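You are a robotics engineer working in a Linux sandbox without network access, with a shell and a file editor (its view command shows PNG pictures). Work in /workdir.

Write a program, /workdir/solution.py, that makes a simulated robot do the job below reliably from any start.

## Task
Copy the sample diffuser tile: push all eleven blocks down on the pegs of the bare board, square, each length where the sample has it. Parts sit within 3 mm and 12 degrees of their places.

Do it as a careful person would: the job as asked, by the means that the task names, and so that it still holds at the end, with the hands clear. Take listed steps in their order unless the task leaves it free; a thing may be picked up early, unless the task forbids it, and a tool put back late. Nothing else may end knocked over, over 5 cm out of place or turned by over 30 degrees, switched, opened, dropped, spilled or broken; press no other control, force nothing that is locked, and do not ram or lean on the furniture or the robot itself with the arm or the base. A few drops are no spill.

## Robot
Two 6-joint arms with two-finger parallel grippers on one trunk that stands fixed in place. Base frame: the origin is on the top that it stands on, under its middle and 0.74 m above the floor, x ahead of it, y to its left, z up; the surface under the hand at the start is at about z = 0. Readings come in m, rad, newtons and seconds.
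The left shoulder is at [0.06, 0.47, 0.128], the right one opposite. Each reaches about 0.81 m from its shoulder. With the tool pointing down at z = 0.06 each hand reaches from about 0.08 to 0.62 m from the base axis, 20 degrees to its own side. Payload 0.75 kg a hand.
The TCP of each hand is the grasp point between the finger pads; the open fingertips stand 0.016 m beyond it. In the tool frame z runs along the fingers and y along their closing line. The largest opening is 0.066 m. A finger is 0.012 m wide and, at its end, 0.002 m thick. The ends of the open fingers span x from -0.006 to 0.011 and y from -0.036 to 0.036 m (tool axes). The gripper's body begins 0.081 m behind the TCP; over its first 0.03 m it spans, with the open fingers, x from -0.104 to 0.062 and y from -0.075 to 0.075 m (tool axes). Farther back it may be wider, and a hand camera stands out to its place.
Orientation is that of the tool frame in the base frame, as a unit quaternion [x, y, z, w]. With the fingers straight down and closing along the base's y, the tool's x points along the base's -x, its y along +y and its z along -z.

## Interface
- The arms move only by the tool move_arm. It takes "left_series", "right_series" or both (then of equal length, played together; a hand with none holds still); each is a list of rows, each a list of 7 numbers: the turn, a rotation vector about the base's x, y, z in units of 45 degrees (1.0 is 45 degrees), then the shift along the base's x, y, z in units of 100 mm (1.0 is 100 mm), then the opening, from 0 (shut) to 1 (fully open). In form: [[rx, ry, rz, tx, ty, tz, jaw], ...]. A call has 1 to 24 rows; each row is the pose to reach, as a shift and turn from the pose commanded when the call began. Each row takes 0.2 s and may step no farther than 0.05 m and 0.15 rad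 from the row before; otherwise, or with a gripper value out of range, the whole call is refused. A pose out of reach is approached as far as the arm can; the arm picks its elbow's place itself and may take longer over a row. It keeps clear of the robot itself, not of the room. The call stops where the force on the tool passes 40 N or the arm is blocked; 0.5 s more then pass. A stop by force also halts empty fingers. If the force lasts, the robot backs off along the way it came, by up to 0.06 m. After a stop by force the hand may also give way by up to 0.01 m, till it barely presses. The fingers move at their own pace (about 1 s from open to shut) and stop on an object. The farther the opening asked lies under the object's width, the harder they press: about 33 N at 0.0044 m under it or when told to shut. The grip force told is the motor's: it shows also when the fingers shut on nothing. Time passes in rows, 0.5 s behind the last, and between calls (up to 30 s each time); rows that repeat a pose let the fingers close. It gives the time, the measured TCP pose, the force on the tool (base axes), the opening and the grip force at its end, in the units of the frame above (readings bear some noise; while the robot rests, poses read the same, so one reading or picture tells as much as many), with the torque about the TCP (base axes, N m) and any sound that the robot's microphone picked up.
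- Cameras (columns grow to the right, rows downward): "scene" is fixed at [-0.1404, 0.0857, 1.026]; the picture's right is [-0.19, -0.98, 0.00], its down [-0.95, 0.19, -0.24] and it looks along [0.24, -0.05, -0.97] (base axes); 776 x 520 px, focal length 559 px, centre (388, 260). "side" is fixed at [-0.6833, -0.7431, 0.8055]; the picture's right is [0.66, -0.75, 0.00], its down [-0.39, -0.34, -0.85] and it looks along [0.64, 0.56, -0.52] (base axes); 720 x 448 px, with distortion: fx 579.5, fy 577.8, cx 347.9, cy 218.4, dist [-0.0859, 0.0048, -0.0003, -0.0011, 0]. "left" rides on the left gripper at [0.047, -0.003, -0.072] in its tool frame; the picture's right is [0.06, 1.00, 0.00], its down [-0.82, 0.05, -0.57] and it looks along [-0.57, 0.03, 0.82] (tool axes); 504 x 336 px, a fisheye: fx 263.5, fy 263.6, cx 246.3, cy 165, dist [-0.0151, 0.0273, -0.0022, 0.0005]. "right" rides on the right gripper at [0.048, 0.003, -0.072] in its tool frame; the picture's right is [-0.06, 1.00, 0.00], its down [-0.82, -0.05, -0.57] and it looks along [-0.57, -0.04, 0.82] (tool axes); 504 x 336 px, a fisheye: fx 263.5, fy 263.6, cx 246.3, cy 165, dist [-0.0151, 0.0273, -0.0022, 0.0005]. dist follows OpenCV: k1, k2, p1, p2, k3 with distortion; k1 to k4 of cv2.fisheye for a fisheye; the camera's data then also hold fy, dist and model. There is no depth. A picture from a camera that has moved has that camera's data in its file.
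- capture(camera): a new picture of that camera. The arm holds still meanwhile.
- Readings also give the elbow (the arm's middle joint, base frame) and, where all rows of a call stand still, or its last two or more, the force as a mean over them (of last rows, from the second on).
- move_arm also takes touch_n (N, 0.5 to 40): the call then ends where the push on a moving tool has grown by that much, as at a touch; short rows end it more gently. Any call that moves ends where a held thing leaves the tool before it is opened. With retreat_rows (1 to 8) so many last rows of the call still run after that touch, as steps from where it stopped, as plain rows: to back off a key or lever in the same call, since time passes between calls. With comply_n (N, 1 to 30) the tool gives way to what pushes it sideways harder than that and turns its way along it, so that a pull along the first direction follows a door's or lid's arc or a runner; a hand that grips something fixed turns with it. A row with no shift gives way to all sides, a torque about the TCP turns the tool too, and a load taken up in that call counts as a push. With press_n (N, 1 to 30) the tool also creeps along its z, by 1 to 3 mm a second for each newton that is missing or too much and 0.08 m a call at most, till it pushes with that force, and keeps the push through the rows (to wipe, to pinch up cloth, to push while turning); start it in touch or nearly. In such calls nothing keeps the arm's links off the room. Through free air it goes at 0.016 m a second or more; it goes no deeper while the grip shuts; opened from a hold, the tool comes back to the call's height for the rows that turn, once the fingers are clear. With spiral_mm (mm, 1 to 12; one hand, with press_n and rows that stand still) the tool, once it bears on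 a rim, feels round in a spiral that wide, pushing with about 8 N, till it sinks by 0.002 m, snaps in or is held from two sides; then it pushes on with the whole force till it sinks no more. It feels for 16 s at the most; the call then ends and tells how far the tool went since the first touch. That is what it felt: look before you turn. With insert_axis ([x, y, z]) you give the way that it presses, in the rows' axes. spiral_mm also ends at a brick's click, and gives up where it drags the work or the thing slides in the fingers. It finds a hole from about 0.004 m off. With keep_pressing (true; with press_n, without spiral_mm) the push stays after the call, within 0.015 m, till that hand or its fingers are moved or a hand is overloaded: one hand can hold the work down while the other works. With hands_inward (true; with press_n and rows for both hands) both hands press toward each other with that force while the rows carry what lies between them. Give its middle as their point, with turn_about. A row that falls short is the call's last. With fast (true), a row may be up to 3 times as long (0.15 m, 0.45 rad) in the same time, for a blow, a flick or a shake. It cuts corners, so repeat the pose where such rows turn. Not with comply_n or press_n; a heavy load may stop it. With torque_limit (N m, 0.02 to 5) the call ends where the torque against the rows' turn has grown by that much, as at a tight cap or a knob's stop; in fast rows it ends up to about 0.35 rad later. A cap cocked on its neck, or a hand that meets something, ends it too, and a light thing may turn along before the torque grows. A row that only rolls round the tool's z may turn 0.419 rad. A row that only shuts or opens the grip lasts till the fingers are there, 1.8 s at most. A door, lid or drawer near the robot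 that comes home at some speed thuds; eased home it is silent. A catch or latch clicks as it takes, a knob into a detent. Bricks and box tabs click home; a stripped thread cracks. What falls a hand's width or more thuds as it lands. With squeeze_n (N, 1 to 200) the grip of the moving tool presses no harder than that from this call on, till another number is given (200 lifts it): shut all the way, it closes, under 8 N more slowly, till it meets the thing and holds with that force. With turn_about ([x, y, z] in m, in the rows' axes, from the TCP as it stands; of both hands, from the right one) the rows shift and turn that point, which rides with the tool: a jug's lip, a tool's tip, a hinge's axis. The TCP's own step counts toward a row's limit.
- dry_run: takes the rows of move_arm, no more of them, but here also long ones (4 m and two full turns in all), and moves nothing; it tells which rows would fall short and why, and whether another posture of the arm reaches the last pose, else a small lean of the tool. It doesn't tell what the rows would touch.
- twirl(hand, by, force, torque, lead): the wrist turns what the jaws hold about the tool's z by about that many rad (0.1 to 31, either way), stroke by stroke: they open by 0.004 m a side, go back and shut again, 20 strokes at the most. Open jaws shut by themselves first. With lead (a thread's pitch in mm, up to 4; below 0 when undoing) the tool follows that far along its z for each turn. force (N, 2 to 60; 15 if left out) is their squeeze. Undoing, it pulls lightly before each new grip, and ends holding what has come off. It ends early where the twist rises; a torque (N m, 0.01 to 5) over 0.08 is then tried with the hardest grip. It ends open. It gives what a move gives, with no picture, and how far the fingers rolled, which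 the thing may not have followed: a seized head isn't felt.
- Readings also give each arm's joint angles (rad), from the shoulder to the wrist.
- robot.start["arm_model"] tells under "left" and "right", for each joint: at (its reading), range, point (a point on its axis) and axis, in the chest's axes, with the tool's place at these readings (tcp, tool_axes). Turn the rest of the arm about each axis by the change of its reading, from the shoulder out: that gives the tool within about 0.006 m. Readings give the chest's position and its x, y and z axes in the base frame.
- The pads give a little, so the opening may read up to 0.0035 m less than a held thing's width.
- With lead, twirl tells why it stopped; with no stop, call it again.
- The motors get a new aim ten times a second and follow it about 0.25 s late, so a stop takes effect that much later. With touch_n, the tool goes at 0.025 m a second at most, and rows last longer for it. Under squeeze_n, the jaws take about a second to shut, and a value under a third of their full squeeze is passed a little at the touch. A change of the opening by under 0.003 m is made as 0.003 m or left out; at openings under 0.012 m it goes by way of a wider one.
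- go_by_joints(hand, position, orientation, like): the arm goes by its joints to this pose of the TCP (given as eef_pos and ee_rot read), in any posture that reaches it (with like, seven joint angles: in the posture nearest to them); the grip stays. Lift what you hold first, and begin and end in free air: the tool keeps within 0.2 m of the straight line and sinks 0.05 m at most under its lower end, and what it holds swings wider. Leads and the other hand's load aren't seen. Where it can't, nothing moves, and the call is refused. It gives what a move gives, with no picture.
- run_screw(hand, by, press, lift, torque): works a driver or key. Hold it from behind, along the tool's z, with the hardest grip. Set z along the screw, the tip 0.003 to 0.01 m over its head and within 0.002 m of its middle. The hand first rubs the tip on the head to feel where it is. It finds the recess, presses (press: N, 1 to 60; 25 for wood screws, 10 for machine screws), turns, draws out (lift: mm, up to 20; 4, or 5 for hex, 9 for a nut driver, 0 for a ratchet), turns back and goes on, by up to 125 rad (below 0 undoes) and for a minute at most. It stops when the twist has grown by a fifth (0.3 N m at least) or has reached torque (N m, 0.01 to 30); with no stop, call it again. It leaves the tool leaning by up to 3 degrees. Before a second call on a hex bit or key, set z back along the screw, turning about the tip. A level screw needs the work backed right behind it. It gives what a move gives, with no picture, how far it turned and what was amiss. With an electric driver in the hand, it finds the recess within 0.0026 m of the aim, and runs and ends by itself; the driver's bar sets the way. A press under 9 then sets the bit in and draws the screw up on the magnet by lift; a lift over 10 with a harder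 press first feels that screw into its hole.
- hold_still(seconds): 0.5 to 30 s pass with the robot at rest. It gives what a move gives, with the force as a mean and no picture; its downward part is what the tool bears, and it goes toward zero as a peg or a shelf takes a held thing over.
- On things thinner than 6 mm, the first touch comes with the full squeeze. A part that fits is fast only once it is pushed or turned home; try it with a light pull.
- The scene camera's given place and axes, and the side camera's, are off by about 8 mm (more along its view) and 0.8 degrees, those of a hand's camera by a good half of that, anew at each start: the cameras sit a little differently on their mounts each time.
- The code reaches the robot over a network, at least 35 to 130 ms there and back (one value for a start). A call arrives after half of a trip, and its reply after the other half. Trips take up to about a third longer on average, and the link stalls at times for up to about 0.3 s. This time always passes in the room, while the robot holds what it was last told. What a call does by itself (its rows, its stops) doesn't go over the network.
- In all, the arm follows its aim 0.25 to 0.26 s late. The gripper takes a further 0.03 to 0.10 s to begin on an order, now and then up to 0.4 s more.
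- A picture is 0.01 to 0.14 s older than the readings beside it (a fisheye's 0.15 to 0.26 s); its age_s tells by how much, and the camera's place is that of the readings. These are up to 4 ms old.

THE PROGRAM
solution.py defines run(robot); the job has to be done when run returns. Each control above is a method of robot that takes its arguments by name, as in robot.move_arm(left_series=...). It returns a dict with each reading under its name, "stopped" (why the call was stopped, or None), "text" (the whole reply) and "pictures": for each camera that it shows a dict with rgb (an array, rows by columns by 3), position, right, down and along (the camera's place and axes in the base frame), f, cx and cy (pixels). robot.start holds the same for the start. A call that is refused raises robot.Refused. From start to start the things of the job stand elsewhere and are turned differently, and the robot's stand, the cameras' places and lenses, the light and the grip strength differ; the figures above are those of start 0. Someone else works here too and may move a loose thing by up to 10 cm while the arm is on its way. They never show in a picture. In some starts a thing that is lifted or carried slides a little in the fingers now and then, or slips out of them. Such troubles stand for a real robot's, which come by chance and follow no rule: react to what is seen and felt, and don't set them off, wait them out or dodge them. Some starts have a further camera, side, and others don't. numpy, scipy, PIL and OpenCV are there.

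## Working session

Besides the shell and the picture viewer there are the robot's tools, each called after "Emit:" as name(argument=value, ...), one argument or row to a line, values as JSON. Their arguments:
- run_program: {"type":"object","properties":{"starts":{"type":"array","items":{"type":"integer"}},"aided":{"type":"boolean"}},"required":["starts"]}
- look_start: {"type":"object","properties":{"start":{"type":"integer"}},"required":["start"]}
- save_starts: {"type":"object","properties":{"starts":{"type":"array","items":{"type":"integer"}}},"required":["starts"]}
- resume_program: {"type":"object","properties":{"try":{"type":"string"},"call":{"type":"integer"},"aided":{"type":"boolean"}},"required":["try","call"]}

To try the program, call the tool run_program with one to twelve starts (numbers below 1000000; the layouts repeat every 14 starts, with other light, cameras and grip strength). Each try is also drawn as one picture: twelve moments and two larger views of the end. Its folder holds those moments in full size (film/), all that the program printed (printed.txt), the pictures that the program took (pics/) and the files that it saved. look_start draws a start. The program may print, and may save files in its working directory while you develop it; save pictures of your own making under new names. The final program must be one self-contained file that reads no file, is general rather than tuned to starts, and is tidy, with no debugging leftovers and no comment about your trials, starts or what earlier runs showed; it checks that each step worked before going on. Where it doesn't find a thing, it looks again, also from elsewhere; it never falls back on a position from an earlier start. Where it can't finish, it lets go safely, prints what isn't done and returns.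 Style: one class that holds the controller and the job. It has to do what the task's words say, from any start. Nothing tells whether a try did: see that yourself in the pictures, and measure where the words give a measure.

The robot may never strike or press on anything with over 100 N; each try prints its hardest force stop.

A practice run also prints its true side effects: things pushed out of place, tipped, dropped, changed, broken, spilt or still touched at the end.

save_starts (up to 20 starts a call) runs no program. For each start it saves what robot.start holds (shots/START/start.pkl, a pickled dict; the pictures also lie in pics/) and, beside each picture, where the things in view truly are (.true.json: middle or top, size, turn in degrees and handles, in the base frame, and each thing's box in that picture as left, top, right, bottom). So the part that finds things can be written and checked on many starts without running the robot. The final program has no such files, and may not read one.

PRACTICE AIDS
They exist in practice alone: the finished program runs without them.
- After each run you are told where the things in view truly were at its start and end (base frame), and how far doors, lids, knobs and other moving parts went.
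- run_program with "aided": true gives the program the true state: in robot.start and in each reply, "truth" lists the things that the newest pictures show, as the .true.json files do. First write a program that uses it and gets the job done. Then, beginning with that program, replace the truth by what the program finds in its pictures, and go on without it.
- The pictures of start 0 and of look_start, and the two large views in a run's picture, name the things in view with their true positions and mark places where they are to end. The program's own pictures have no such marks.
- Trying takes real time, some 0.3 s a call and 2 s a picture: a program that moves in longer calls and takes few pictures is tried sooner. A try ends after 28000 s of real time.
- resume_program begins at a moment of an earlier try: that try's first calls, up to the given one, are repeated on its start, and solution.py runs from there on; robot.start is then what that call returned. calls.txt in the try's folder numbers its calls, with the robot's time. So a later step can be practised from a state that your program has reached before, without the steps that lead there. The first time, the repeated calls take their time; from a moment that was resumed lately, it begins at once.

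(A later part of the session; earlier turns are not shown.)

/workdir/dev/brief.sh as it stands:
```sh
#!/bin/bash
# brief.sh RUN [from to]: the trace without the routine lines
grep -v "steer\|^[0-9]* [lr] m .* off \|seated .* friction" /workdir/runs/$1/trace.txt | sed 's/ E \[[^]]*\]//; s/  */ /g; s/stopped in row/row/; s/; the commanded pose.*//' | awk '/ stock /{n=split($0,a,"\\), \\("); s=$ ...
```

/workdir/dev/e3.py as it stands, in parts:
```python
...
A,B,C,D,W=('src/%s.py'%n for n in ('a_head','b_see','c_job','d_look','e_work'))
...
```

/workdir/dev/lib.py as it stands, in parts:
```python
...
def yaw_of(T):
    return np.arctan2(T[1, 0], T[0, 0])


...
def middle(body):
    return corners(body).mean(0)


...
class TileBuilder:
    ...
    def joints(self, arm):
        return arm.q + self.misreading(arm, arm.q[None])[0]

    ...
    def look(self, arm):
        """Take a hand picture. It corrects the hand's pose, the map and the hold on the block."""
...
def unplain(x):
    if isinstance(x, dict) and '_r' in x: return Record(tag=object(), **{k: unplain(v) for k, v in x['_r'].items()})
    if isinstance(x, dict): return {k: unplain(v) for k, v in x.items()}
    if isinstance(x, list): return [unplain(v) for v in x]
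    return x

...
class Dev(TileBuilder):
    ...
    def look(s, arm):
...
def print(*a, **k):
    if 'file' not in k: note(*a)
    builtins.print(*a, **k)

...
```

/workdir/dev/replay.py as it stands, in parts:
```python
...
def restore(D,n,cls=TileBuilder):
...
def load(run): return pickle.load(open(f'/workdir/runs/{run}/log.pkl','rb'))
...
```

```bash
cd /workdir; dev/brief.sh 032_start2 | grep -v "pick err" | head -150
```

```text
5 stock 11: 'be', 103, 312, 15)]
7 l m 0.95/591 b0.97 F [ 0. 2. -2.] 0.2s
10 r m 0.97/538 b0.97 F [-1. -4. -2.] 0.3s
12 r m 0.00/0 b0.00 F [ 0. 1. -2.] 0.1s
15 l m 0.00/0 b0.00 F [ 2. -0. 1.] 0.1s
pattern te be br or be br - te or be te be scenery 17 carton [array([505., 450.])] mounts [array([0.67, 0.86, 1.9 ]), array([-6.3 , 5.23, -0.55])]
== move left beige [320.74 278.89] cell 4 cost 2.4 pitch 0 tip 0 0.8s
24 gripped 0.0354 29.6
38 l m 0.95/747 b0.93 F [-1. 0. -2.] 0.1s
== move right beige [ 90.54 -259.15] cell 9 cost 5.3 pitch 0 tip 0 0.5s
47 gripped 0.0354 30.3
shift [-11.35 35.47 0. -0. 0. 10.8 ]
Trouble: the board is not where it was
52 stock 9: 'be', 121, 312, 15)]
54 r m 0.00/0 b0.00 held 0.99 foot [-0.44 -0.14 30.57] low 33.7 F [ 1. -0. 1.] 0.1s
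56 r m 0.00/0 b0.00 held 1.00 foot [-0.44 -0.01 30.61] low 8.9 F [-0. -0. 1.] 0.1s
60 r m 0.99/121 b0.00 F [ 0. 0. -1.] 0.1s
== move right beige [ 330.02 -479.9 ] cell 9 cost 4.2 pitch 0 tip 0 0.5s
68 gripped 0.0354 29.4
85 r m 0.86/618 b0.84 F [-0. 0. -1.] 0.1s
== move right beige [ 157.95 -231.72] cell 11 cost 4.3 pitch 0 tip 0 0.4s
93 gripped 0.0354 30.0
108 r m 0.92/796 b0.91 F [ 0. 1. -1.] 0.1s
== move left beige [121.62 313.39] cell 1 cost 11.0 pitch 0 tip 0 0.3s
116 move_arm ["left hand out of reach, approached as far as the arm can: row 1 (row 1: the arm would meet the robot's body; short by 0.007 m and 0.0 rad)"]
Trouble: the left arm was stopped on its way
121 stock 8: 'be', 121, 310, 15)]
== move left beige [121.33 310.2 ] cell 1 cost 13.6 pitch 0 tip 0 0.2s
128 move_arm ["left hand out of reach, approached as far as the arm can: row 2 (row 2: the arm would meet the robot's body; short by 0.005 m and 0.0 rad)"]
Trouble: the left arm was stopped on its way
133 stock 8: 'be', 121, 310, 15)]
== move left beige [121.33 310.24] cell 1 cost 16.6 pitch 0 tip 0 0.2s
140 move_arm ["left hand out of reach, approached as far as the arm can: row 2 (row 2: the arm would meet the robot's body; short by 0.008 m and 0.0 rad)"]
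Trouble: the left arm was stopped on its way
145 stock 8: 'be', 121, 310, 15)]
146 dry_run ["left hand would fall short: row 10 (row 10: the arm would meet the robot's body; short by 0.011 m and 0.0 rad; another posture of the arm reaches the "]
147 dry_run ["left hand would fall short: row 8 (row 8: the arm would meet the robot's body; short by 0.009 m and 0.0 rad; another posture of the arm reaches the la"]
148 dry_run ["left hand would fall short: row 11 (row 11: the arm would meet the robot's body; short by 0.008 m and 0.0 rad; another posture of the arm reaches the "]
149 dry_run ["left hand would fall short: row 11 (row 11: the arm would meet the robot's body; short by 0.014 m and 0.0 rad; another posture of the arm reaches the "]
150 dry_run ["left hand would fall short: row 9 (row 9: the arm would meet the robot's body; short by 0.008 m and 0.0 rad; another posture of the arm reaches the la"]
151 dry_run ["left hand would fall short: row 11 (row 11: the arm would meet the robot's body; short by 0.006 m and 0.0 rad; another posture of the arm reaches the "]
152 dry_run ["left hand would fall short: row 9 (row 9: the arm would meet the robot's body; short by 0.007 m and 0.0 rad; another posture of the arm reaches the la"]
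153 dry_run ["left hand would fall short: row 11 (row 11: the arm would meet the robot's body; short by 0.01 m and 0.0 rad; another posture of the arm reaches the l"]
154 dry_run ["left hand would fall short: row 8, 9 (row 8: the arm would meet the robot's body; short by 0.005 m and 0.0 rad; another posture of the arm reaches the"]
155 dry_run ["left hand would fall short: row 10 (row 10: the arm would meet the robot's body; short by 0.006 m and 0.0 rad; another posture of the arm reaches the "]
156 dry_run ["left hand would fall short: row 11 (row 11: the arm would meet the robot's body; short by 0.011 m and 0.0 rad; another posture of the arm reaches the "]
157 dry_run ["left hand would fall short: row 10 (row 10: the arm would meet the robot's body; short by 0.007 m and 0.0 rad; another posture of the arm reaches the "]
158 dry_run ["left hand would fall short: row 9 (row 9: the arm would meet the robot's body; short by 0.006 m and 0.0 rad; another posture of the arm reaches the la"]
159 dry_run ["left hand would fall short: row 8 (row 8: the arm would meet the robot's body; short by 0.005 m and 0.0 rad; another posture of the arm reaches the la"]
160 dry_run ["left hand would fall short: row 9 (row 9: the arm would meet the robot's body; short by 0.007 m and 0.0 rad; another posture of the arm reaches the la"]
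161 dry_run ["left hand would fall short: row 11 (row 11: the arm would meet the robot's body; short by 0.012 m and 0.0 rad; another posture of the arm reaches the "]
162 dry_run ["left hand would fall short: row 9 (row 9: the arm would meet the robot's body; short by 0.005 m and 0.0 rad; another posture of the arm reaches the la"]
163 dry_run ["left hand would fall short: row 8 (row 8: the arm would meet the robot's body; short by 0.011 m and 0.0 rad; another posture of the arm reaches the la"]
164 dry_run ["left hand would fall short: row 11 (row 11: the arm would meet the robot's body; short by 0.011 m and 0.0 rad; another posture of the arm reaches the "]
165 dry_run ["left hand would fall short: row 10 (row 10: the arm would meet the robot's body; short by 0.01 m and 0.0 rad; another posture of the arm reaches the l"]
166 dry_run ["left hand would fall short: row 8 (row 8: the arm would meet the robot's body; short by 0.005 m and 0.0 rad; another posture of the arm reaches the la"]
167 dry_run ["left hand would fall short: row 9 (row 9: the arm would meet the robot's body; short by 0.005 m and 0.0 rad; another posture of the arm reaches the la"]
168 dry_run ["left hand would fall short: row 10 (row 10: the arm would meet the robot's body; short by 0.007 m and 0.0 rad; another posture of the arm reaches the "]
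169 dry_run ["left hand would fall short: row 9 (row 9: the arm would meet the robot's body; short by 0.007 m and 0.0 rad; another posture of the arm reaches the la"]
170 dry_run ["left hand would fall short: row 11 (row 11: the arm would meet the robot's body; short by 0.01 m and 0.0 rad; another posture of the arm reaches the l"]
171 dry_run ["left hand would fall short: row 10 (row 10: the arm would meet the robot's body; short by 0.011 m and 0.0 rad; another posture of the arm reaches the "]
172 dry_run ["left hand would fall short: row 10 (row 10: the arm would meet the robot's body; short by 0.009 m and 0.0 rad; another posture of the arm reaches the "]
173 dry_run ["left hand would fall short: row 10 (row 10: the arm would meet the robot's body; short by 0.007 m and 0.0 rad; another posture of the arm reaches the "]
174 dry_run ["left hand would fall short: row 9 (row 9: the arm would meet the robot's body; short by 0.007 m and 0.0 rad; another posture of the arm reaches the la"]
175 dry_run ["left hand would fall short: row 10 (row 10: the arm would meet the robot's body; short by 0.008 m and 0.0 rad; another posture of the arm reaches the "]
176 dry_run ["left hand would fall short: row 10 (row 10: the arm would meet the robot's body; short by 0.009 m and 0.0 rad; another posture of the arm reaches the "]
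177 dry_run ["left hand would fall short: row 9 (row 9: the arm would meet the robot's body; short by 0.005 m and 0.0 rad; another posture of the arm reaches the la"]
178 dry_run ["left hand would fall short: row 9 (row 9: the arm would meet the robot's body; short by 0.005 m and 0.0 rad; another posture of the arm reaches the la"]
179 dry_run ["left hand would fall short: row 8 (row 8: the arm would meet the robot's body; short by 0.006 m and 0.0 rad; another posture of the arm reaches the la"]
180 dry_run ["left hand would fall short: row 12, 13 (row 12: the arm would meet the robot's body; short by 0.03 m and 0.105 rad; another posture of the arm reaches"]
181 dry_run ["left hand would fall short: row 8 (row 8: the arm would meet the robot's body; short by 0.005 m and 0.0 rad; another posture of the arm reaches the la"]
182 dry_run ["left hand would fall short: row 10 (row 10: the arm would meet the robot's body; short by 0.006 m and 0.0 rad; another posture of the arm reaches the "]
183 dry_run ["left hand would fall short: row 9 (row 9: the arm would meet the robot's body; short by 0.007 m and 0.0 rad; another posture of the arm reaches the la"]
184 dry_run ["left hand would fall short: row 9 (row 9: the arm would meet the robot's body; short by 0.011 m and 0.0 rad; another posture of the arm reaches the la"]
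185 dry_run ["left hand would fall short: row 13, 14, 15 (row 13: the arm would meet the robot's body; short by 0.007 m and 0.035 rad; another posture of the arm re"]
186 dry_run ["left hand would fall short: row 11 (row 11: the arm would meet the robot's body; short by 0.011 m and 0.0 rad; another posture of the arm reaches the "]
187 dry_run ["left hand would fall short: row 12, 13 (row 12: the arm would meet the robot's body; short by 0.031 m and 0.105 rad; another posture of the arm reache"]
188 dry_run ["left hand would fall short: row 8, 9 (row 8: the arm would meet the robot's body; short by 0.022 m and 0.0 rad; another posture of the arm reaches the"]
189 dry_run ["left hand would fall short: row 8, 9 (row 8: the arm would meet the robot's body; short by 0.022 m and 0.0 rad; another posture of the arm reaches the"]
190 dry_run ["left hand would fall short: row 11, 12, 13 (row 11: the arm would meet the robot's body; short by 0.013 m and 0.052 rad; another posture of the arm re"]
191 dry_run ["left hand would fall short: row 12, 13 (row 12: the arm would meet the robot's body; short by 0.029 m and 0.122 rad; another posture of the arm reache"]
192 dry_run ["left hand would fall short: row 10 (row 10: the arm would meet the robot's body; short by 0.005 m and 0.0 rad; another posture of the arm reaches the "]
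193 dry_run ["left hand would fall short: row 10 (row 10: the arm would meet the robot's body; short by 0.006 m and 0.0 rad; another posture of the arm reaches the "]
194 dry_run ["left hand would fall short: row 10, 11 (row 10: the arm would meet the robot's body; short by 0.004 m and 0.0 rad; another posture of the arm reaches "]
195 dry_run ["left hand would fall short: row 12, 13 (row 12: the arm would meet the robot's body; short by 0.031 m and 0.122 rad; another posture of the arm reache"]
196 dry_run ["left hand would fall short: row 12, 13 (row 12: the arm would meet the robot's body; short by 0.031 m and 0.105 rad; another posture of the arm reache"]
197 dry_run ["left hand would fall short: row 9 (row 9: the arm would meet the robot's body; short by 0.007 m and 0.0 rad; another posture of the arm reaches the la"]
198 dry_run ["left hand would fall short: row 10 (row 10: the arm would meet the robot's body; short by 0.011 m and 0.0 rad; another posture of the arm reaches the "]
199 dry_run ["left hand would fall short: row 9, 10 (row 9: the arm would meet the robot's body; short by 0.01 m and 0.035 rad; another posture of the arm reaches t"]
200 dry_run ["left hand would fall short: row 10 (row 10: the arm would meet the robot's body; short by 0.013 m and 0.0 rad; another posture of the arm reaches the "]
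201 dry_run ["left hand would fall short: row 7 (row 7: the arm would meet the robot's body; short by 0.007 m and 0.0 rad; another posture of the arm reaches the la"]
202 dry_run ["left hand would fall short: row 11 (row 11: the arm would meet the robot's body; short by 0.014 m and 0.0 rad; another posture of the arm reaches the "]
203 dry_run ["left hand would fall short: row 10 (row 10: the arm would meet the robot's body; short by 0.012 m and 0.0 rad; another posture of the arm reaches the "]
204 dry_run ["left hand would fall short: row 11, 12, 13 (row 11: the arm would meet the robot's body; short by 0.008 m and 0.035 rad; another posture of the arm re"]
205 dry_run ["left hand would fall short: row 9 (row 9: the arm would meet the robot's body; short by 0.009 m and 0.0 rad; another posture of the arm reaches the la"]
206 dry_run ["left hand would fall short: row 10, 11 (row 10: the arm would meet the robot's body; short by 0.004 m and 0.0 rad; another posture of the arm reaches "]
207 dry_run ["left hand would fall short: row 10, 11 (row 10: the arm would meet the robot's body; short by 0.026 m and 0.0 rad; another posture of the arm reaches "]
208 dry_run ["left hand would fall short: row 11 (row 11: the arm would meet the robot's body; short by 0.009 m and 0.0 rad; another posture of the arm reaches the "]
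209 dry_run ["left hand would fall short: row 8 (row 8: the arm would meet the robot's body; short by 0.006 m and 0.0 rad; another posture of the arm reaches the la"]
210 dry_run ["left hand would fall short: row 7 (row 7: the arm would meet the robot's body; short by 0.014 m and 0.0 rad; another posture of the arm reaches the la"]
211 dry_run ["left hand would fall short: row 7 (row 7: the arm would meet the robot's body; short by 0.007 m and 0.0 rad; another posture of the arm reaches the la"]
212 dry_run ["left hand would fall short: row 7 (row 7: the arm would meet the robot's body; short by 0.012 m and 0.0 rad; another posture of the arm reaches the la"]
213 dry_run ["left hand would fall short: row 9 (row 9: the arm would meet the robot's body; short by 0.03 m and 0.122 rad; another posture of the arm reaches the l"]
214 dry_run ["left hand would fall short: row 10, 11 (row 10: the arm would meet the robot's body; short by 0.023 m and 0.0 rad; another posture of the arm reaches "]
215 dry_run ["left hand would fall short: row 11 (row 11: the arm would meet the robot's body; short by 0.013 m and 0.0 rad; another posture of the arm reaches the "]
216 dry_run ["left hand would fall short: row 11, 12 (row 11: the arm would meet the robot's body; short by 0.022 m and 0.0 rad; another posture of the arm reaches "]
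217 dry_run ["left hand would fall short: row 10, 11 (row 10: the arm would meet the robot's body; short by 0.02 m and 0.0 rad; another posture of the arm reaches t"]
218 dry_run ["left hand would fall short: row 7, 8 (row 7: the arm would meet the robot's body; short by 0.029 m and 0.07 rad; another posture of the arm reaches th"]
219 dry_run ["left hand would fall short: row 7, 8 (row 7: the arm would meet the robot's body; short by 0.028 m and 0.07 rad; another posture of the arm reaches th"]
220 dry_run ["left hand would fall short: row 11 (row 11: the arm would meet the robot's body; short by 0.014 m and 0.0 rad; another posture of the arm reaches the "]
221 dry_run ["left hand would fall short: row 8, 9, 24 (row 8: the arm would meet the robot's body; short by 0.006 m and 0.0 rad; no clear posture reaches the last "]
222 dry_run ["left hand would fall short: row 11, 12 (row 11: the arm would meet the robot's body; short by 0.01 m and 0.035 rad; another posture of the arm reaches"]
223 dry_run ["left hand would fall short: row 12, 13, 23 (row 12: the arm would meet the robot's body; short by 0.031 m and 0.105 rad; another posture of the arm re"]
224 dry_run ["left hand would fall short: row 9, 23 (row 9: the arm would meet the robot's body; short by 0.01 m and 0.0 rad; no clear posture reaches the last pose"]
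225 dry_run ["left hand would fall short: row 8, 23, 24 (row 8: the arm would meet the robot's body; short by 0.009 m and 0.0 rad; no clear posture reaches the last"]
226 dry_run ["left hand would fall short: row 9, 10 (row 9: the arm would meet the robot's body; short by 0.021 m and 0.0 rad; another posture of the arm reaches th"]
227 dry_run ["left hand would fall short: row 11, 12, 13 (row 11: the arm would meet the robot's body; short by 0.005 m and 0.035 rad; another posture of the arm re"]
228 dry_run ["left hand would fall short: row 9 (row 9: the arm would meet the robot's body; short by 0.008 m and 0.0 rad; another posture of the arm reaches the la"]
229 dry_run ["left hand would fall short: row 7, 23 (row 7: the arm would meet the robot's body; short by 0.007 m and 0.0 rad; no clear posture reaches the last pos"]
230 dry_run ["left hand would fall short: row 9, 23 (row 9: the arm would meet the robot's body; short by 0.011 m and 0.0 rad; no clear posture reaches the last pos"]
== move left brown [136.73 241.12] cell None cost 0.1 pitch 0 tip 0 13.2s
 target [270. 360. 0.] axis [0. 0. 1.]
238 gripped 0.035 30.4
240 l m 0.94/147 b0.94 held 0.96 foot [ 0.42 -1.02 100.65] low 35.3 F [-2. 1. -2.] 0.1s
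242 l m 0.95/107 b0.92 held 0.99 foot [ 0.17 -1.05 100.27] low 11.0 F [1. 1. 0.] 0.1s
246 l m 0.98/253 b0.93 F [-0. -2. -1.] 0.1s
== move left beige [121.47 310.8 ] cell 1 cost 5.5 pitch 24 tip 0 0.2s
255 gripped 0.0354 29.7
272 l m 0.93/420 b0.96 F [-0. -1. -1.] 0.1s
== move right orange [ 176.71 -304.07] cell 3 cost 1.6 pitch 12 tip 0 0.6s
282 gripped 0.035 29.9
283 STOPPED row 11 (right hand): the held thing left the tool
283 move_arm ['heard: thud']
Trouble: the block slipped out of the hand
287 stock 7: 'or-', 303, -229, 18)]
== move left orange [ 36.94 117.06] cell 3 cost 2.7 pitch 0 tip 0 0.4s
295 gripped 0.035 29.6
307 l m 0.95/569 b0.95 F [ 0. -0. -2.] 0.1s
== move right orange [ 280.91 -212.82] cell None cost 1.5 pitch 65 tip 0 1.0s
 target [ 240. -240. 0.] axis [-0. -0. 1.]
312 r m 0.94/198 b0.00 F [-2. -2. -1.] 0.1s
== move right orange [ 281.23 -213.45] cell None cost 1.5 pitch 65 tip 0 1.1s
 target [ 240. -240. 0.] axis [-0. -0. 1.]
321 gripped 0.035 30.2
324 r m 0.98/329 b0.96 held 0.99 foot [38.73 -0.35 27.78] low 29.1 F [0. 0. 1.] 0.1s
326 r m 0.93/272 b0.99 held 0.99 foot [39. -0.25 27.76] low 8.9 F [ 0. 1. -0.] 0.1s
330 r m 0.96/634 b0.96 F [-0. 0. -2.] 0.1s
== move right orange [ 239.45 -238.97] cell 8 cost 2.9 pitch 12 tip 0 0.3s
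338 gripped 0.035 30.1
339 STOPPED row 5 (right hand): the held thing left the tool
```

View /workdir/runs/032_start2/film.png

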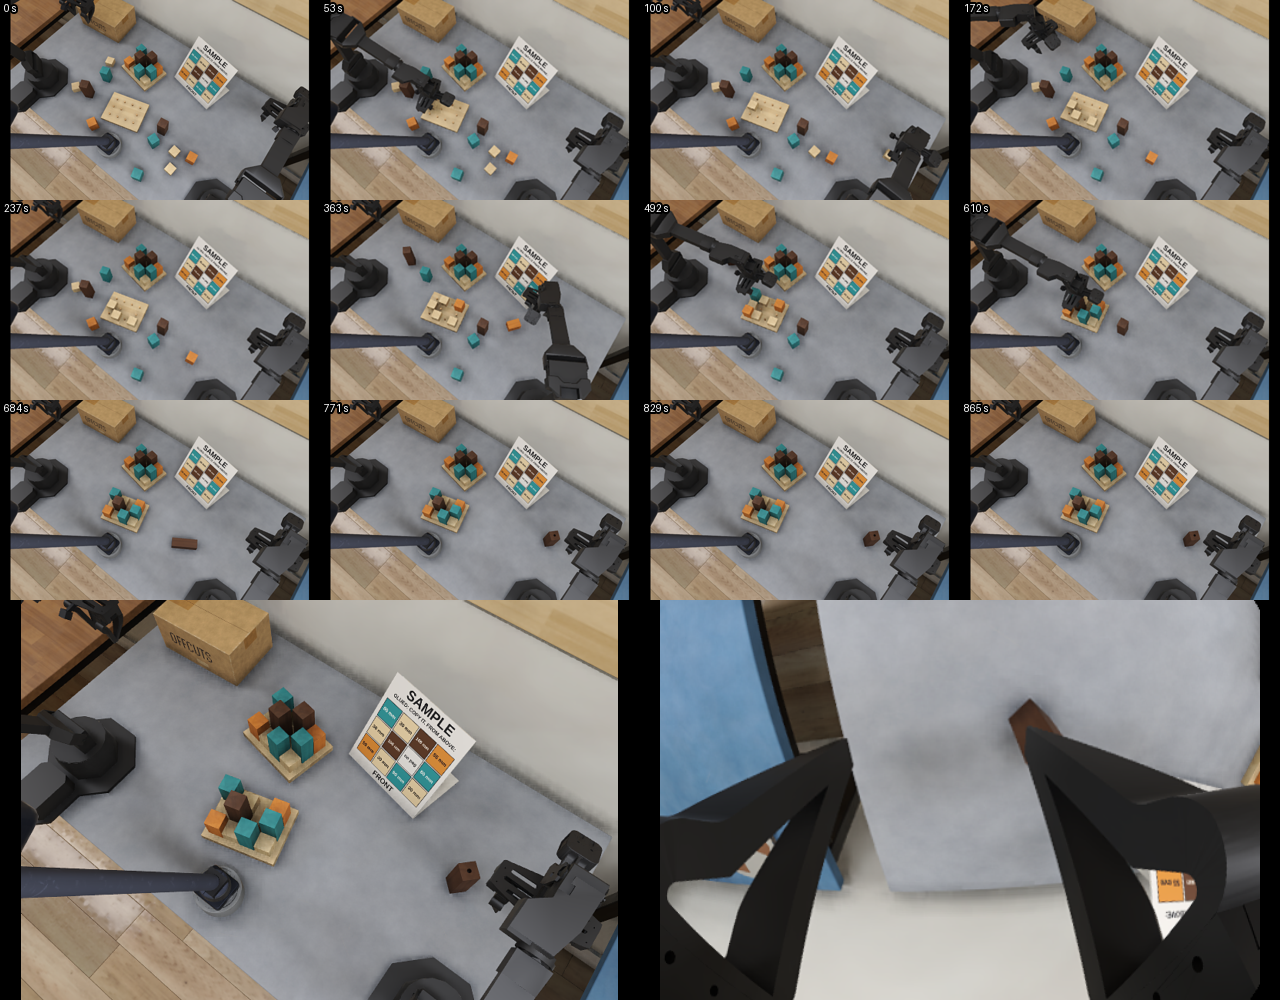

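```bash
cd /workdir; dev/brief.sh 032_start2 | grep -v dry_run | tail -75 | cut -c1-200
```

```text
583 stock 1: 583 stock [('br-', 231, -235, 18)]
== move right brown [ 258.42 -279.88] cell None cost 0.6 pitch 55 tip 0 1.5s
 target [ 270. -270. 0.] axis [ 0. -0. 1.]
586 r m 1.00/118 b0.30 pick err [22.11 10.21 64.31 -0.59 0.5 -1.29] seen 1.00 hole 0.00 F [-1. -2. -1.] 0.2s
588 r m 1.00/131 b0.00 pick err [ 5.03 -0.14 30.94 0.11 -0.31 -0.49] seen 1.00 hole 0.00 F [1. 0. 1.] 0.1s
590 r m 1.00/128 b0.00 pick err [ 1.14 -0.57 29.46 0.12 -0.03 0.04] seen 1.00 hole 0.00 F [ 0. 1. -1.] 0.1s
592 r m 0.95/127 b0.00 pick err [ 2.67 0.79 0.45 0.39 -0.08 -0.33] seen 0.95 hole 0.00 F [-1. -0. 2.] 0.1s
594 r m 0.99/125 b0.00 pick err [ 0.59 0.1 -0.04 0.07 0.28 -0.36] seen 0.99 hole 0.00 F [-0. 0. 0.] 0.1s
595 gripped 0.035 30.4
598 r m 0.00/0 b0.00 held 1.00 foot [74.39 -0.31 62.09] low 35.4 F [ 0. 2. -1.] 0.1s
600 r m 0.00/0 b0.00 held 1.00 foot [74.42 -0.3 62.06] low 9.1 F [1. 0. 0.] 0.1s
604 r m 0.99/100 b0.00 F [ 0. -0. -2.] 0.1s
== move right brown [ 270.1 -269.89] cell 2 cost 2.6 pitch 12 tip 0 0.3s
607 r m 0.69/215 b0.40 pick err [-0.26 -6.3 70.77 -0.35 0.14 -0.44] seen 1.00 hole -0.01 F [1. 1. 0.] 0.2s
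609 r m 0.90/216 b0.57 pick err [-1.71 1.44 27.73 -0.16 0.28 -0.25] seen 0.99 hole -0.01 F [1. 0. 0.] 0.1s
611 r m 0.97/218 b0.37 pick err [-1.08 0.5 0.31 -0.26 0.18 -0.08] seen 1.00 hole -0.02 F [-0. 0. 1.] 0.1s
612 gripped 0.035 30.0
Trouble: the way is out of reach of the right arm
614 STOPPED row 5 (right hand): the held thing left the tool
Trouble: the block slipped out of the hand
617 stock 1: 617 stock [('br-', 250, -395, 18)]
== move right brown [ 203.25 -417.77] cell None cost 0.5 pitch 55 tip 0 1.0s
 target [ 330. -390. 0.] axis [ 0. -0. 1.]
620 r m 0.95/44 b0.00 F [-0. -0. 2.] 0.1s
== move right brown [ 202.97 -418.08] cell None cost 0.5 pitch 55 tip 0 1.0s
 target [ 330. -390. 0.] axis [ 0. -0. 1.]
624 r m 1.00/114 b0.00 pick err [25.5 5.92 67.44 0.24 -0.11 -0.44] seen 1.00 hole 0.00 F [1. 0. 1.] 0.1s
626 r m 0.96/146 b0.00 pick err [ 5.31 0.56 32.95 -0.06 0.37 -0.25] seen 0.96 hole 0.00 F [-0. 1. 2.] 0.1s
628 r m 0.98/123 b0.00 pick err [ 1.16 1.35 30.94 0.18 -0.29 0.3 ] seen 0.98 hole 0.00 F [ 2. 1. -1.] 0.1s
630 r m 1.00/157 b0.00 pick err [ 3.39 1.41 2.33 0.33 -1.33 0.09] seen 1.00 hole 0.00 F [0. 0. 0.] 0.1s
632 r m 0.99/124 b0.00 pick err [ 0.21 -0.14 -0.17 -0.5 0.4 0.07] seen 0.99 hole 0.00 F [-0. 1. 1.] 0.1s
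633 gripped 0.0354 30.1
635 r m 0.00/0 b0.00 held 1.00 foot [62.81 0.71 75.34] low 32.8 F [ 2. 2. -1.] 1.4s
637 r m 0.00/0 b0.00 held 1.00 foot [62.97 0.49 75.1 ] low 10.3 F [-1. 1. -2.] 0.2s
641 r m 0.99/106 b0.00 F [ 0. 0. -1.] 0.1s
== move right brown [ 330.24 -389.91] cell 2 cost 4.5 pitch 12 tip 0 0.3s
644 r m 0.99/110 b0.00 pick err [-17.51 -9.2 63.49 -0.09 -0.16 -0.05] seen 0.99 hole 1.26 F [-2. -0. -0.] 0.1s
Trouble: the brown block is the wrong way round
646 stock 1: 646 stock [('br', 362, -380, 52)]
== move right brown [ 362.27 -380.25] cell 2 cost 4.7 pitch 12 tip 0 0.4s
649 r m 0.99/105 b0.00 pick err [26.1 10.78 65.98 -0.37 0.82 0.38] seen 0.99 hole 1.83 F [-2. -1. -1.] 0.1s
Trouble: the brown block is the wrong way round
651 stock 1: 651 stock [('br', 363, -380, 52)]
== move right brown [ 362.69 -380.02] cell None cost 0.5 pitch 55 tip 0 2.0s
 target [ 307.5 -420. 18. ] axis [1. 0. 0.]
654 r m 0.34/32 b0.00 pick err [-0.78 0.2 66.11 -0.16 0.93 0.11] seen 0.34 hole 0.00 F [-0. 1. 1.] 0.1s
654 stock 1: 654 stock []
Trouble: the brown block is not as it was
656 stock 1: 656 stock [('br', 363, -380, 52)]
== move right brown [ 362.8 -380.1] cell 2 cost 5.0 pitch 12 tip 0 0.5s
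660 r m 0.91/139 b0.00 pick err [27.79 4. 65.7 -0.03 1.95 0.63] seen 0.91 hole 1.85 F [-0. -0. 1.] 0.1s
Trouble: the brown block is the wrong way round
663 stock 1: 663 stock [('br', 363, -380, 52)]
== move right brown [ 362.72 -379.97] cell None cost 0.5 pitch 55 tip 0 2.1s
 target [ 307.5 -420. 18. ] axis [1. 0. 0.]
667 r m 0.71/270 b0.85 pick err [17.09 -0.79 67.36 -0.31 -0.04 -2.72] seen 0.05 hole 0.23 F [-3. 1. 0.] 0.2s
667 stock 1: 667 stock []
Trouble: the brown block is not as it was
670 stock 1: 670 stock [('br', 361, -381, 52)]
== move right brown [ 360.75 -380.79] cell 2 cost 5.4 pitch 24 tip 0 0.5s
673 r m 0.99/136 b0.99 pick err [26.62 1.02 62.99 0.02 0.75 0.08] seen 1.00 hole 0.00 F [-0. -1. 1.] 0.1s
675 r m 0.89/166 b0.95 pick err [ 6.38 -0.23 30.9 0.26 -0.91 -0.04] seen 0.87 hole 1.14 F [3. 0. 1.] 0.1s
Trouble: the brown block is the wrong way round
678 stock 1: 678 stock [('br', 361, -381, 52)]
== move right brown [ 361. -380.65] cell None cost 1.0 pitch 45 tip 0 2.0s
 target [ 322.88 -382.88 18. ] axis [ 0.71 -0.71 0. ]
681 r m 0.35/49 b0.00 pick err [-0.91 1.27 64.53 -0. 0.93 -0.2 ] seen 0.35 hole 0.00 F [-0. 0. 1.] 0.1s
681 stock 1: 681 stock []
Trouble: the brown block is not as it was
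683 stock 1: 683 stock [('br', 361, -380, 52)]
== move right brown [ 361.46 -380.47] cell 2 cost 5.6 pitch 24 tip 0 0.5s
686 r m 0.06/90 b0.00 pick err [-0.54 1.91 66.39 -0.06 0.65 0.26] seen 0.06 hole -0.05 F [ 0. -0. 1.] 0.1s
686 stock 1: 686 stock []
Trouble: the brown block is not as it was
Not done: 1 brown still to be seated.
```

```bash
cd /workdir/dev; cat > t67.py <<'EOF'
from replay import *
run=sys.argv[1]; D=load(run); name=sys.argv[2]
for n in range(int(sys.argv[3]),int(sys.argv[4])):
    nm,kw,r=D['log'][n]
    if nm!='capture': continue
    t=[(np.array(x['centre'])*1e3).round() for x in r.get('truth',[]) if x['name'].startswith(name)]
    txt=''
    if n in D['states']:
        st=unplain(D['states'][n]); txt=[(middle(b)*1e3).round() for b in st['loose']]
    builtins.print(n,kw['camera'],t,txt,(np.array(r['right_eef_pos'])*1e3).round() if 'right_eef_pos' in r else '')
EOF
python3 t67.py 032_start2 extra 580 688; grep " E " ../runs/032_start2/trace.txt | tail -32 | cut -c1-90
```

```text
580 right [array([153.,  70.,  71.]), array([ 197., -243.,   18.])] [array([ 228., -235.,   18.])] 
583 scene [array([153.,  70.,  71.]), array([ 197., -243.,   18.])]  
586 right [array([153.,  70.,  71.]), array([ 197., -243.,   18.])] [array([ 231., -235.,   18.])] 
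588 right [array([153.,  70.,  71.]), array([ 197., -243.,   18.])] [array([ 231., -234.,   18.])] 
590 right [array([153.,  70.,  71.]), array([ 197., -243.,   18.])] [array([ 230., -234.,   18.])] 
592 right [array([153.,  70.,  71.]), array([ 197., -243.,   18.])] [array([ 230., -233.,   18.])] 
594 right [array([153.,  70.,  71.]), array([ 197., -243.,   18.])] [array([ 230., -233.,   18.])] 
598 right [array([153.,  70.,  71.]), array([ 255., -268.,   83.])] [] 
600 right [array([153.,  70.,  71.]), array([ 255., -266.,   57.])] [] 
604 right [array([153.,  70.,  71.]), array([ 256., -266.,   53.])] [array([ 270., -270.,   52.])] 
607 right [array([153.,  70.,  71.]), array([ 256., -266.,   53.])] [array([ 270., -270.,   53.])] 
609 right [array([153.,  70.,  71.]), array([ 256., -266.,   53.])] [array([ 268., -265.,   53.])] 
611 right [array([153.,  70.,  71.]), array([ 256., -266.,   53.])] [array([ 267., -265.,   53.])] 
617 scene [array([153.,  70.,  71.]), array([ 212., -401.,   18.])]  
620 right [array([153.,  70.,  71.]), array([ 212., -401.,   18.])] [array([ 250., -395.,   18.])] 
624 right [array([153.,  70.,  71.]), array([ 212., -401.,   18.])] [array([ 250., -395.,   18.])] 
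626 right [array([153.,  70.,  71.]), array([ 212., -401.,   18.])] [array([ 249., -395.,   18.])] 
628 right [array([153.,  70.,  71.]), array([ 212., -401.,   18.])] [array([ 248., -395.,   18.])] 
630 right [array([153.,  70.,  71.]), array([ 212., -401.,   18.])] [array([ 248., -395.,   18.])] 
632 right [array([153.,  70.,  71.]), array([ 212., -401.,   18.])] [array([ 249., -395.,   18.])] 
635 right [array([153.,  70.,  71.]), array([ 320., -392.,   84.])] [] 
637 right [array([153.,  70.,  71.]), array([ 318., -388.,   60.])] [] 
641 right [] [array([ 330., -390.,   52.])] 
644 right [] [array([ 330., -390.,   53.])] 
646 scene []  
649 right [] [array([ 362., -380.,   52.])] 
651 scene []  
654 right [] [array([ 363., -380.,   52.])] 
656 scene []  
660 right [] [array([ 363., -380.,   52.])] 
663 scene []  
667 right [] [array([ 363., -380.,   52.])] 
670 scene []  
673 right [] [array([ 361., -381.,   52.])] 
675 right [] [array([ 360., -381.,   53.])] 
678 scene []  
681 right [] [array([ 361., -381.,   52.])] 
683 scene []  
686 right [] [array([ 361., -380.,   52.])] 
569 r m 0.99/181 b0.00 E [ 3.8 14.2 -4.9  3.5 -2.8 -2.9] pick err [ 0.36  1.31 -0.02  0.01
573 r m 0.28/95 b0.28 E [ 1.4  6.8  7.9  3.6  2.  -2.8] off [-1.19 -2.98] z 136.5 tilt 1.6
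580 r m 0.97/304 b0.96 E [25.9 10.6  2.8  3.7 -1.4 -6. ]  F [-0. -1.  1.] 0.2s
586 r m 1.00/118 b0.30 E [21.8 13.2 -5.7  4.   1.2 -3.9] pick err [22.11 10.21 64.31 -0.59
588 r m 1.00/131 b0.00 E [19.8 13.3 -4.2  4.2  1.1 -3.9] pick err [ 5.03 -0.14 30.94  0.11
590 r m 1.00/128 b0.00 E [19.4 13.5 -3.9  4.3  1.2 -3.9] pick err [ 1.14 -0.57 29.46  0.12
592 r m 0.95/127 b0.00 E [18.7 13.  -3.9  4.4  1.2 -4. ] pick err [ 2.67  0.79  0.45  0.39
594 r m 0.99/125 b0.00 E [18.6 13.1 -4.7  4.4  1.2 -4. ] pick err [ 0.59  0.1  -0.04  0.07
598 r m 0.00/0 b0.00 E [ 0.2  1.2 -8.1  4.2  1.3 -2.1] held 1.00 foot [74.39 -0.31 62.09] 
600 r m 0.00/0 b0.00 E [-0.5  0.8 -8.1  4.2  1.3 -2.3] held 1.00 foot [74.42 -0.3  62.06] 
604 r m 0.99/100 b0.00 E [ -0.9  -0.2 -12.5   4.5   1.3  -2.2]  F [ 0. -0. -2.] 0.1s
607 r m 0.69/215 b0.40 E [ 2.5  5.8  4.5  4.4 -0.1 -3.5] pick err [-0.26 -6.3  70.77 -0.35
609 r m 0.90/216 b0.57 E [ 2.   6.3  3.3  4.3 -0.2 -4. ] pick err [-1.71  1.44 27.73 -0.16
611 r m 0.97/218 b0.37 E [ 1.7  7.2  3.5  4.3 -0.3 -4.1] pick err [-1.08  0.5   0.31 -0.26
620 r m 0.95/44 b0.00 E [31.2 14.2 -0.9  3.7 -3.3 -3.7]  F [-0. -0.  2.] 0.1s
624 r m 1.00/114 b0.00 E [31.4 12.7 -4.9  2.1 -2.5 -3.9] pick err [25.5   5.92 67.44  0.24
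626 r m 0.96/146 b0.00 E [29.9 12.8 -4.5  1.7 -2.2 -4.1] pick err [ 5.31  0.56 32.95 -0.06
628 r m 0.98/123 b0.00 E [29.9 13.3 -3.8  1.8 -2.5 -4.1] pick err [ 1.16  1.35 30.94  0.18
630 r m 1.00/157 b0.00 E [29.7 13.5 -3.5  2.3 -3.7 -4.2] pick err [ 3.39  1.41  2.33  0.33
632 r m 0.99/124 b0.00 E [29.3 13.4 -3.5  2.1 -3.4 -4.2] pick err [ 0.21 -0.14 -0.17 -0.5 
635 r m 0.00/0 b0.00 E [-1.7  2.9 -8.7  4.8  0.3 -2. ] held 1.00 foot [62.81  0.71 75.34] 
637 r m 0.00/0 b0.00 E [-1.5  5.4 -6.6  4.9 -0.1 -2.4] held 1.00 foot [62.97  0.49 75.1 ] 
641 r m 0.99/106 b0.00 E [-4.   4.7 -9.   5.1  0.1 -2.3]  F [ 0.  0. -1.] 0.1s
644 r m 0.99/110 b0.00 E [ 3.1  0.4 -0.1  3.3 -2.7 -3.6] pick err [-17.51  -9.2   63.49  -
649 r m 0.99/105 b0.00 E [38.6 14.2  3.4  2.1 -2.2 -3.8] pick err [26.1  10.78 65.98 -0.37
654 r m 0.34/32 b0.00 E [ -2.8   2.7 -10.1   5.1   0.3  -1.7] pick err [-0.78  0.2  66.11 
660 r m 0.91/139 b0.00 E [44.5 13.4  5.7  3.2 -1.3 -3.6] pick err [27.79  4.   65.7  -0.03
667 r m 0.71/270 b0.85 E [29.2 -0.9  0.2  0.1 -1.8 -6.8] pick err [17.09 -0.79 67.36 -0.31
673 r m 0.99/136 b0.99 E [37.5  4.2  5.4  3.6 -2.5 -4.9] pick err [26.62  1.02 62.99  0.02
675 r m 0.89/166 b0.95 E [36.5  2.   5.7  3.4 -2.4 -5.5] pick err [ 6.38 -0.23 30.9   0.26
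681 r m 0.35/49 b0.00 E [-2.1  5.5 -8.   5.2 -0.2 -1.9] pick err [-0.91  1.27 64.53 -0.   
686 r m 0.06/90 b0.00 E [ 3.9 12.5 -1.8  4.5 -1.5 -2.4] pick err [-0.54  1.91 66.39 -0.06 
```

```bash
cd /workdir/dev; python3 mont.py 032_start2 620 641 644 649 654 660 667 681 686; cat mont.py
```

```text
import sys,cv2,numpy as np,glob
run=sys.argv[1];ims=[]
for n in sys.argv[2:]:
    f=glob.glob(f'/workdir/runs/{run}/{n}.jpg')+glob.glob(f'/workdir/runs/{run}/f{n:0>3}.jpg')+glob.glob(f'/workdir/runs/{run}/s{n:0>3}.jpg')
    im=cv2.resize(cv2.imread(f[0]),(756,504),interpolation=cv2.INTER_AREA);cv2.putText(im,n,(5,22),0,.8,(0,255,255),2);ims.append(im)
if len(ims)%2: ims.append(0*ims[0])
cv2.imwrite('/workdir/tmp/m.jpg',np.vstack([np.hstack(ims[i:i+2]) for i in range(0,len(ims),2)]),[1,88])
```

```bash
cd /workdir; grep -n -B8 -A3 "out of reach of" runs/032_start1/trace.txt | cut -c1-200; grep -n -B6 -A3 "out of reach of" runs/032_start2/trace.txt | cut -c1-200; for s in 3 4; do grep -B8 -A3 "was stopped" runs/032_start$s/trace.txt | cut -c1-220; done; grep -c "out of reach of" runs/0[23]*/trace.txt | grep -v ":0"
```

```text
206-287 r m 0.97/803 b0.97 E [  2.7 -13.8   0.3  -0.1   1.4   1.4]  F [-0.  0. -2.] 0.1s
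207-287 seated 7 seen 1.00 friction [  1.19 -15.15  -8.38  -0.82  -1.27   5.34   5.35   9.63   8.35   1.53   2.19   4.99]
208-== move left brown [145.43 114.62] cell 5 cost 0.0 pitch 0 tip 0 0.5s
209-291 l m 0.92/859 b0.91 E [-3.6 -4.3  2.  -1.4  3.2 -0.9] pick err [-3.83 -0.75 63.64  0.57 -0.08  0.21] seen 0.98 hole -0.01 F [ 0.  2. -1.] 0.1s
210-293 l m 0.89/913 b0.89 E [-2.6 -4.1  2.3 -1.3  3.  -0.5] pick err [-0.17 -1.77 29.91 -0.15 -0.11 -0.01] seen 0.96 hole -0.02 F [ 0. -0.  0.] 0.1s
211-295 l m 0.92/877 b0.93 E [-2.3 -4.   1.9 -1.4  3.  -0.3] pick err [-0.26 -1.09  1.13 -0.21 -0.08  0.17] seen 0.91 hole -0.03 F [ 0. -1. -0.] 0.1s
212-296 gripped 0.035 33.3
213-shift [ 10.84 -41.64   0.    -0.     0.    -6.77]
214:Trouble: the way is out of reach of the left arm
215-299 stock [('br', 345, -130, 52)]
216-301 l m 0.20/7 b0.20 E [-3.7  1.1  1.4 -3.   2.  -0.9] held 0.99 foot [-0.29  0.69 99.68] low 32.0 F [ 1. -0. -0.] 0.2s
217-303 l m 0.00/0 b0.00 E [-3.9  1.7  1.6 -3.   1.9 -0.6] held 0.99 foot [-0.27  0.7  99.68] low 9.5 F [ 0. -0.  1.] 0.1s
437-604 r m 0.99/100 b0.00 E [ -0.9  -0.2 -12.5   4.5   1.3  -2.2]  F [ 0. -0. -2.] 0.1s
438-== move right brown [ 270.1  -269.89] cell 2 cost 2.6 pitch 12 tip 0 0.3s
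439-607 r m 0.69/215 b0.40 E [ 2.5  5.8  4.5  4.4 -0.1 -3.5] pick err [-0.26 -6.3  70.77 -0.35  0.14 -0.44] seen 1.00 hole -0.01 F [1. 1. 0.] 0.2s
440-609 r m 0.90/216 b0.57 E [ 2.   6.3  3.3  4.3 -0.2 -4. ] pick err [-1.71  1.44 27.73 -0.16  0.28 -0.25] seen 0.99 hole -0.01 F [1. 0. 0.] 0.1s
441-611 r m 0.97/218 b0.37 E [ 1.7  7.2  3.5  4.3 -0.3 -4.1] pick err [-1.08  0.5   0.31 -0.26  0.18 -0.08] seen 1.00 hole -0.02 F [-0.  0.  1.] 0.1s
442-612 gripped 0.035 30.0
443:Trouble: the way is out of reach of the right arm
444-614 STOPPED stopped in row 5 (right hand): the held thing left the tool; the commanded pose is now the measured one
445-Trouble: the block slipped out of the hand
446-617 stock [('br-', 250, -395, 18)]
== move left teal [182.02 107.53] cell 10 cost 1.0 pitch 0 tip 0 0.6s
245 l m 0.95/903 b0.94 E [ 8.4  1.1  2.   0.6 -1.6  0.6] pick err [-1.65 -0.96 69.88 -0.06 -0.    2.15] seen 1.00 hole -0.01 F [-1.  2. -0.] 0.1s
247 l m 0.96/952 b0.95 E [ 7.9  0.5  1.6  0.6 -1.5  0.4] pick err [ 1.91 -0.83 29.97  0.04 -0.03  0.24] seen 0.98 hole -0.02 F [ 0. -1.  1.] 0.1s
249 l m 0.92/842 b0.91 E [ 7.6  0.6  1.4  0.5 -1.4  0.3] pick err [-0.22  0.35  0.68  0.07 -0.14 -0.17] seen 0.94 hole 0.01 F [ 0. -1. -0.] 0.1s
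250 gripped 0.0349 32.5
252 l m 0.96/349 b0.96 E [ 6.4 -2.1  1.1  1.9 -0.2  0.7] off [-0.1   0.29] z 114.4 tilt 1.4 yaw -1.0 | held 0.99 foot [ 0.33 -0.03 76.03] F [-0.  5. -2.] 0.1s
    steer -0.0 -0.0 z 54.4
255 STOPPED stopped in row 22 (left hand): the force on the tool passed its limit at 47 N (the readings are from after the stop); the commanded pose is now the measured one
Trouble: the left arm was stopped on its way
259 stock [('te', 11, -120, 40), ('br', 243, -269, 53), ('br-', 136, 296, 18)]
261 l m 0.00/0 b0.00 E [ 7.1  3.3  2.1  1.3 -1.2  0.4] held 0.59 foot [-7.24  0.19 87.8 ] low 11.7 F [ 0. -1.  1.] 1.5s
263 l m 0.00/0 b0.00 E [ 6.7  4.2  1.3  1.5 -1.   0.3] held 0.59 foot [-8.02  0.27 87.99] low 11.4 F [-2.  1. -2.] 1.4s
394 l m 0.90/28 b0.00 E [ 0.5  7.2  1.   0.2 -1.  -3.1] held 0.99 foot [-38.83   0.02   8.43] low 36.4 F [ 2. -2. -1.] 0.1s
396 l m 0.43/14 b0.00 E [ 0.6  7.   1.4  0.2 -0.9 -3.1] held 0.99 foot [-38.8    0.04   8.5 ] low 10.7 F [ 0. -1.  0.] 0.1s
400 l m 1.00/216 b0.00 E [ 0.4  7.4  0.8  0.2 -1.2 -3. ]  F [ 0.  0. -2.] 0.1s
== move left teal [268.81 211.2 ] cell None cost 6.0 pitch 65 tip 0 0.8s
   target [180. 150.   0.] axis [ 0. -0.  1.]
404 l m 1.00/204 b0.99 E [ 4.9  1.   3.1  0.3 -1.2 -3.4] pick err [ 1.77 -3.78 75.19 -1.31  0.79 -0.11] seen 1.00 hole 0.00 F [ 1. -2.  0.] 0.1s
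406 l m 1.00/135 b0.00 E [ 5.1  0.9  4.1  0.6 -1.1 -3.1] pick err [-2.29 -1.48 29.49  0.63  0.25 -0.4 ] seen 1.00 hole 0.00 F [ 0. -1.  2.] 0.1s
407 move_arm ["left hand out of reach, approached as far as the arm can: row 1 (row 1: the arm would meet the robot's body; short by 0.004 m and 0.0 rad)"]
Trouble: the left arm was stopped on its way
412 stock [('br', 299, -200, 52), ('br', 108, 209, 52), ('te-', 240, 239, 18)]
413 dry_run ["left hand would fall short: row 15 (row 15: the arm would meet the robot's body; short by 0.014 m and 0.0 rad; another posture of the arm reaches the "]
414 dry_run ["left hand would fall short: row 15 (row 15: the arm would meet the robot's body; short by 0.007 m and 0.0 rad; another posture of the arm reaches the "]
runs/023_start7/trace.txt:11
runs/026_start42/trace.txt:2
runs/028_start22/trace.txt:6
runs/031_start9/trace.txt:1
runs/032_start1/trace.txt:1
runs/032_start2/trace.txt:1
```

View /workdir/tmp/m.jpg

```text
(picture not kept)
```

```bash
cd /workdir/dev; cat > t68.py <<'EOF'
from replay import *
D=load('032_start3')
for n in range(250,258):
    nm,kw,r=D['log'][n]
    builtins.print(n,nm,{k:(len(v) if isinstance(v,list) else v) for k,v in kw.items()},r.get('left_joint angles'),r.get('left_eef_pos'),r.get('left_contact_force'))
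    if nm=='move_arm' and n>252: builtins.print(np.array(kw['left_series'])[[0,1,2,-2,-1]])
j,arm=restore(D,252); v=j.look(arm); builtins.print(arm.limits, arm.q, j.joints(arm), j.board.T[:3,3], yaw_of(j.board.T))
EOF
python3 t68.py; grep -n shift ../runs/032_start3/trace.txt
```

```text
250 move_arm {'left_series': 3} [1.255, 0.182, 0.0, 1.869, 0.03, 1.093, -0.456] [0.1728, 0.1084, 0.0745] [0.5, 0.8, 4.4]
251 move_arm {'left_series': 18} [1.449, 0.719, 0.0, 0.539, 0.016, 1.878, 1.018] [0.1213, -0.0554, 0.2067] [-0.3, 5.3, -2.4]
252 capture {'camera': 'left'} None None None
253 move_arm {'left_series': 24} [1.449, 0.607, 0.0, 0.81, 0.017, 1.737, 1.019] [0.1194, -0.0409, 0.1862] [0.0, -5.4, 1.0]
[[ 0.   -0.   -0.    0.   -0.02  0.01  0.  ]
 [-0.   -0.   -0.    0.   -0.03  0.02  0.  ]
 [-0.   -0.   -0.    0.01 -0.05  0.02  0.  ]
 [-0.   -0.   -0.   -0.01  0.14 -0.09  0.  ]
 [-0.   -0.   -0.   -0.02  0.17 -0.11  0.  ]]
254 move_arm {'left_series': 24} [1.449, 0.122, 0.0, 1.777, 0.012, 1.244, 1.011] [0.1041, 0.0932, 0.1217] [1.0, -2.3, -0.2]
[[ 0.   -0.   -0.   -0.    0.03 -0.02  0.  ]
 [ 0.   -0.   -0.   -0.01  0.07 -0.04  0.  ]
 [ 0.   -0.   -0.   -0.01  0.1  -0.06  0.  ]
 [ 0.   -0.01 -0.   -0.13  1.23 -0.7   0.  ]
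 [ 0.   -0.01 -0.   -0.14  1.3  -0.74  0.  ]]
255 move_arm {'left_series': 24} [1.443, -0.307, 0.0, 2.522, 0.002, 0.796, 1.009] [0.089, 0.2399, 0.0539] [-0.1, 1.3, 2.4]
[[ 0.   -0.    0.   -0.01  0.08 -0.04  0.  ]
 [ 0.   -0.    0.   -0.02  0.15 -0.09  0.  ]
 [ 0.   -0.    0.   -0.03  0.23 -0.13  0.  ]
 [ 0.   -0.01  0.   -0.23  2.04 -1.15  0.  ]
 [ 0.   -0.01  0.   -0.24  2.14 -1.21  0.  ]]
256 go_by_joints {'hand': 'left', 'position': 3, 'like': 7, 'orientation': 4} [1.44, -0.321, 0.0, 2.531, 0.005, 0.791, 1.004] [0.0893, 0.2409, 0.0551] [0.3, -0.8, -0.8]
257 move_arm {'left_series': 3} [1.436, -0.456, 0.0, 2.442, 0.007, 0.998, 0.991] [0.0891, 0.2443, 0.1054] [-0.8, -0.1, -1.4]
[[-0.03 -0.   -0.01 -0.01 -0.01  0.31  0.  ]
 [-0.03 -0.   -0.02 -0.01 -0.    0.55  0.  ]
 [-0.03 -0.   -0.02 -0.01 -0.    0.55  0.  ]
 [-0.03 -0.   -0.02 -0.01 -0.    0.55  0.  ]
 [-0.03 -0.   -0.02 -0.01 -0.    0.55  0.  ]]
[[-3.05  3.05]
 [-1.82  1.22]
 [ 0.03  3.11]
 [-3.05  3.05]
 [-1.83  2.2 ]
 [-3.05  3.05]] [1.45 0.72 0.54 0.02 1.88 1.02] [1.44 0.9  0.19 0.01 2.08 1.02] [ 0.17 -0.05  0.  ] -0.40933954405562
49:shift [ 1.76 22.21  0.    0.    0.   10.36]
100:shift [53.47 36.04  0.    0.    0.   -2.3 ]
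212:shift [29.81 47.08  0.   -0.    0.    8.06]
243:Trouble: the block has shifted in the fingers
```

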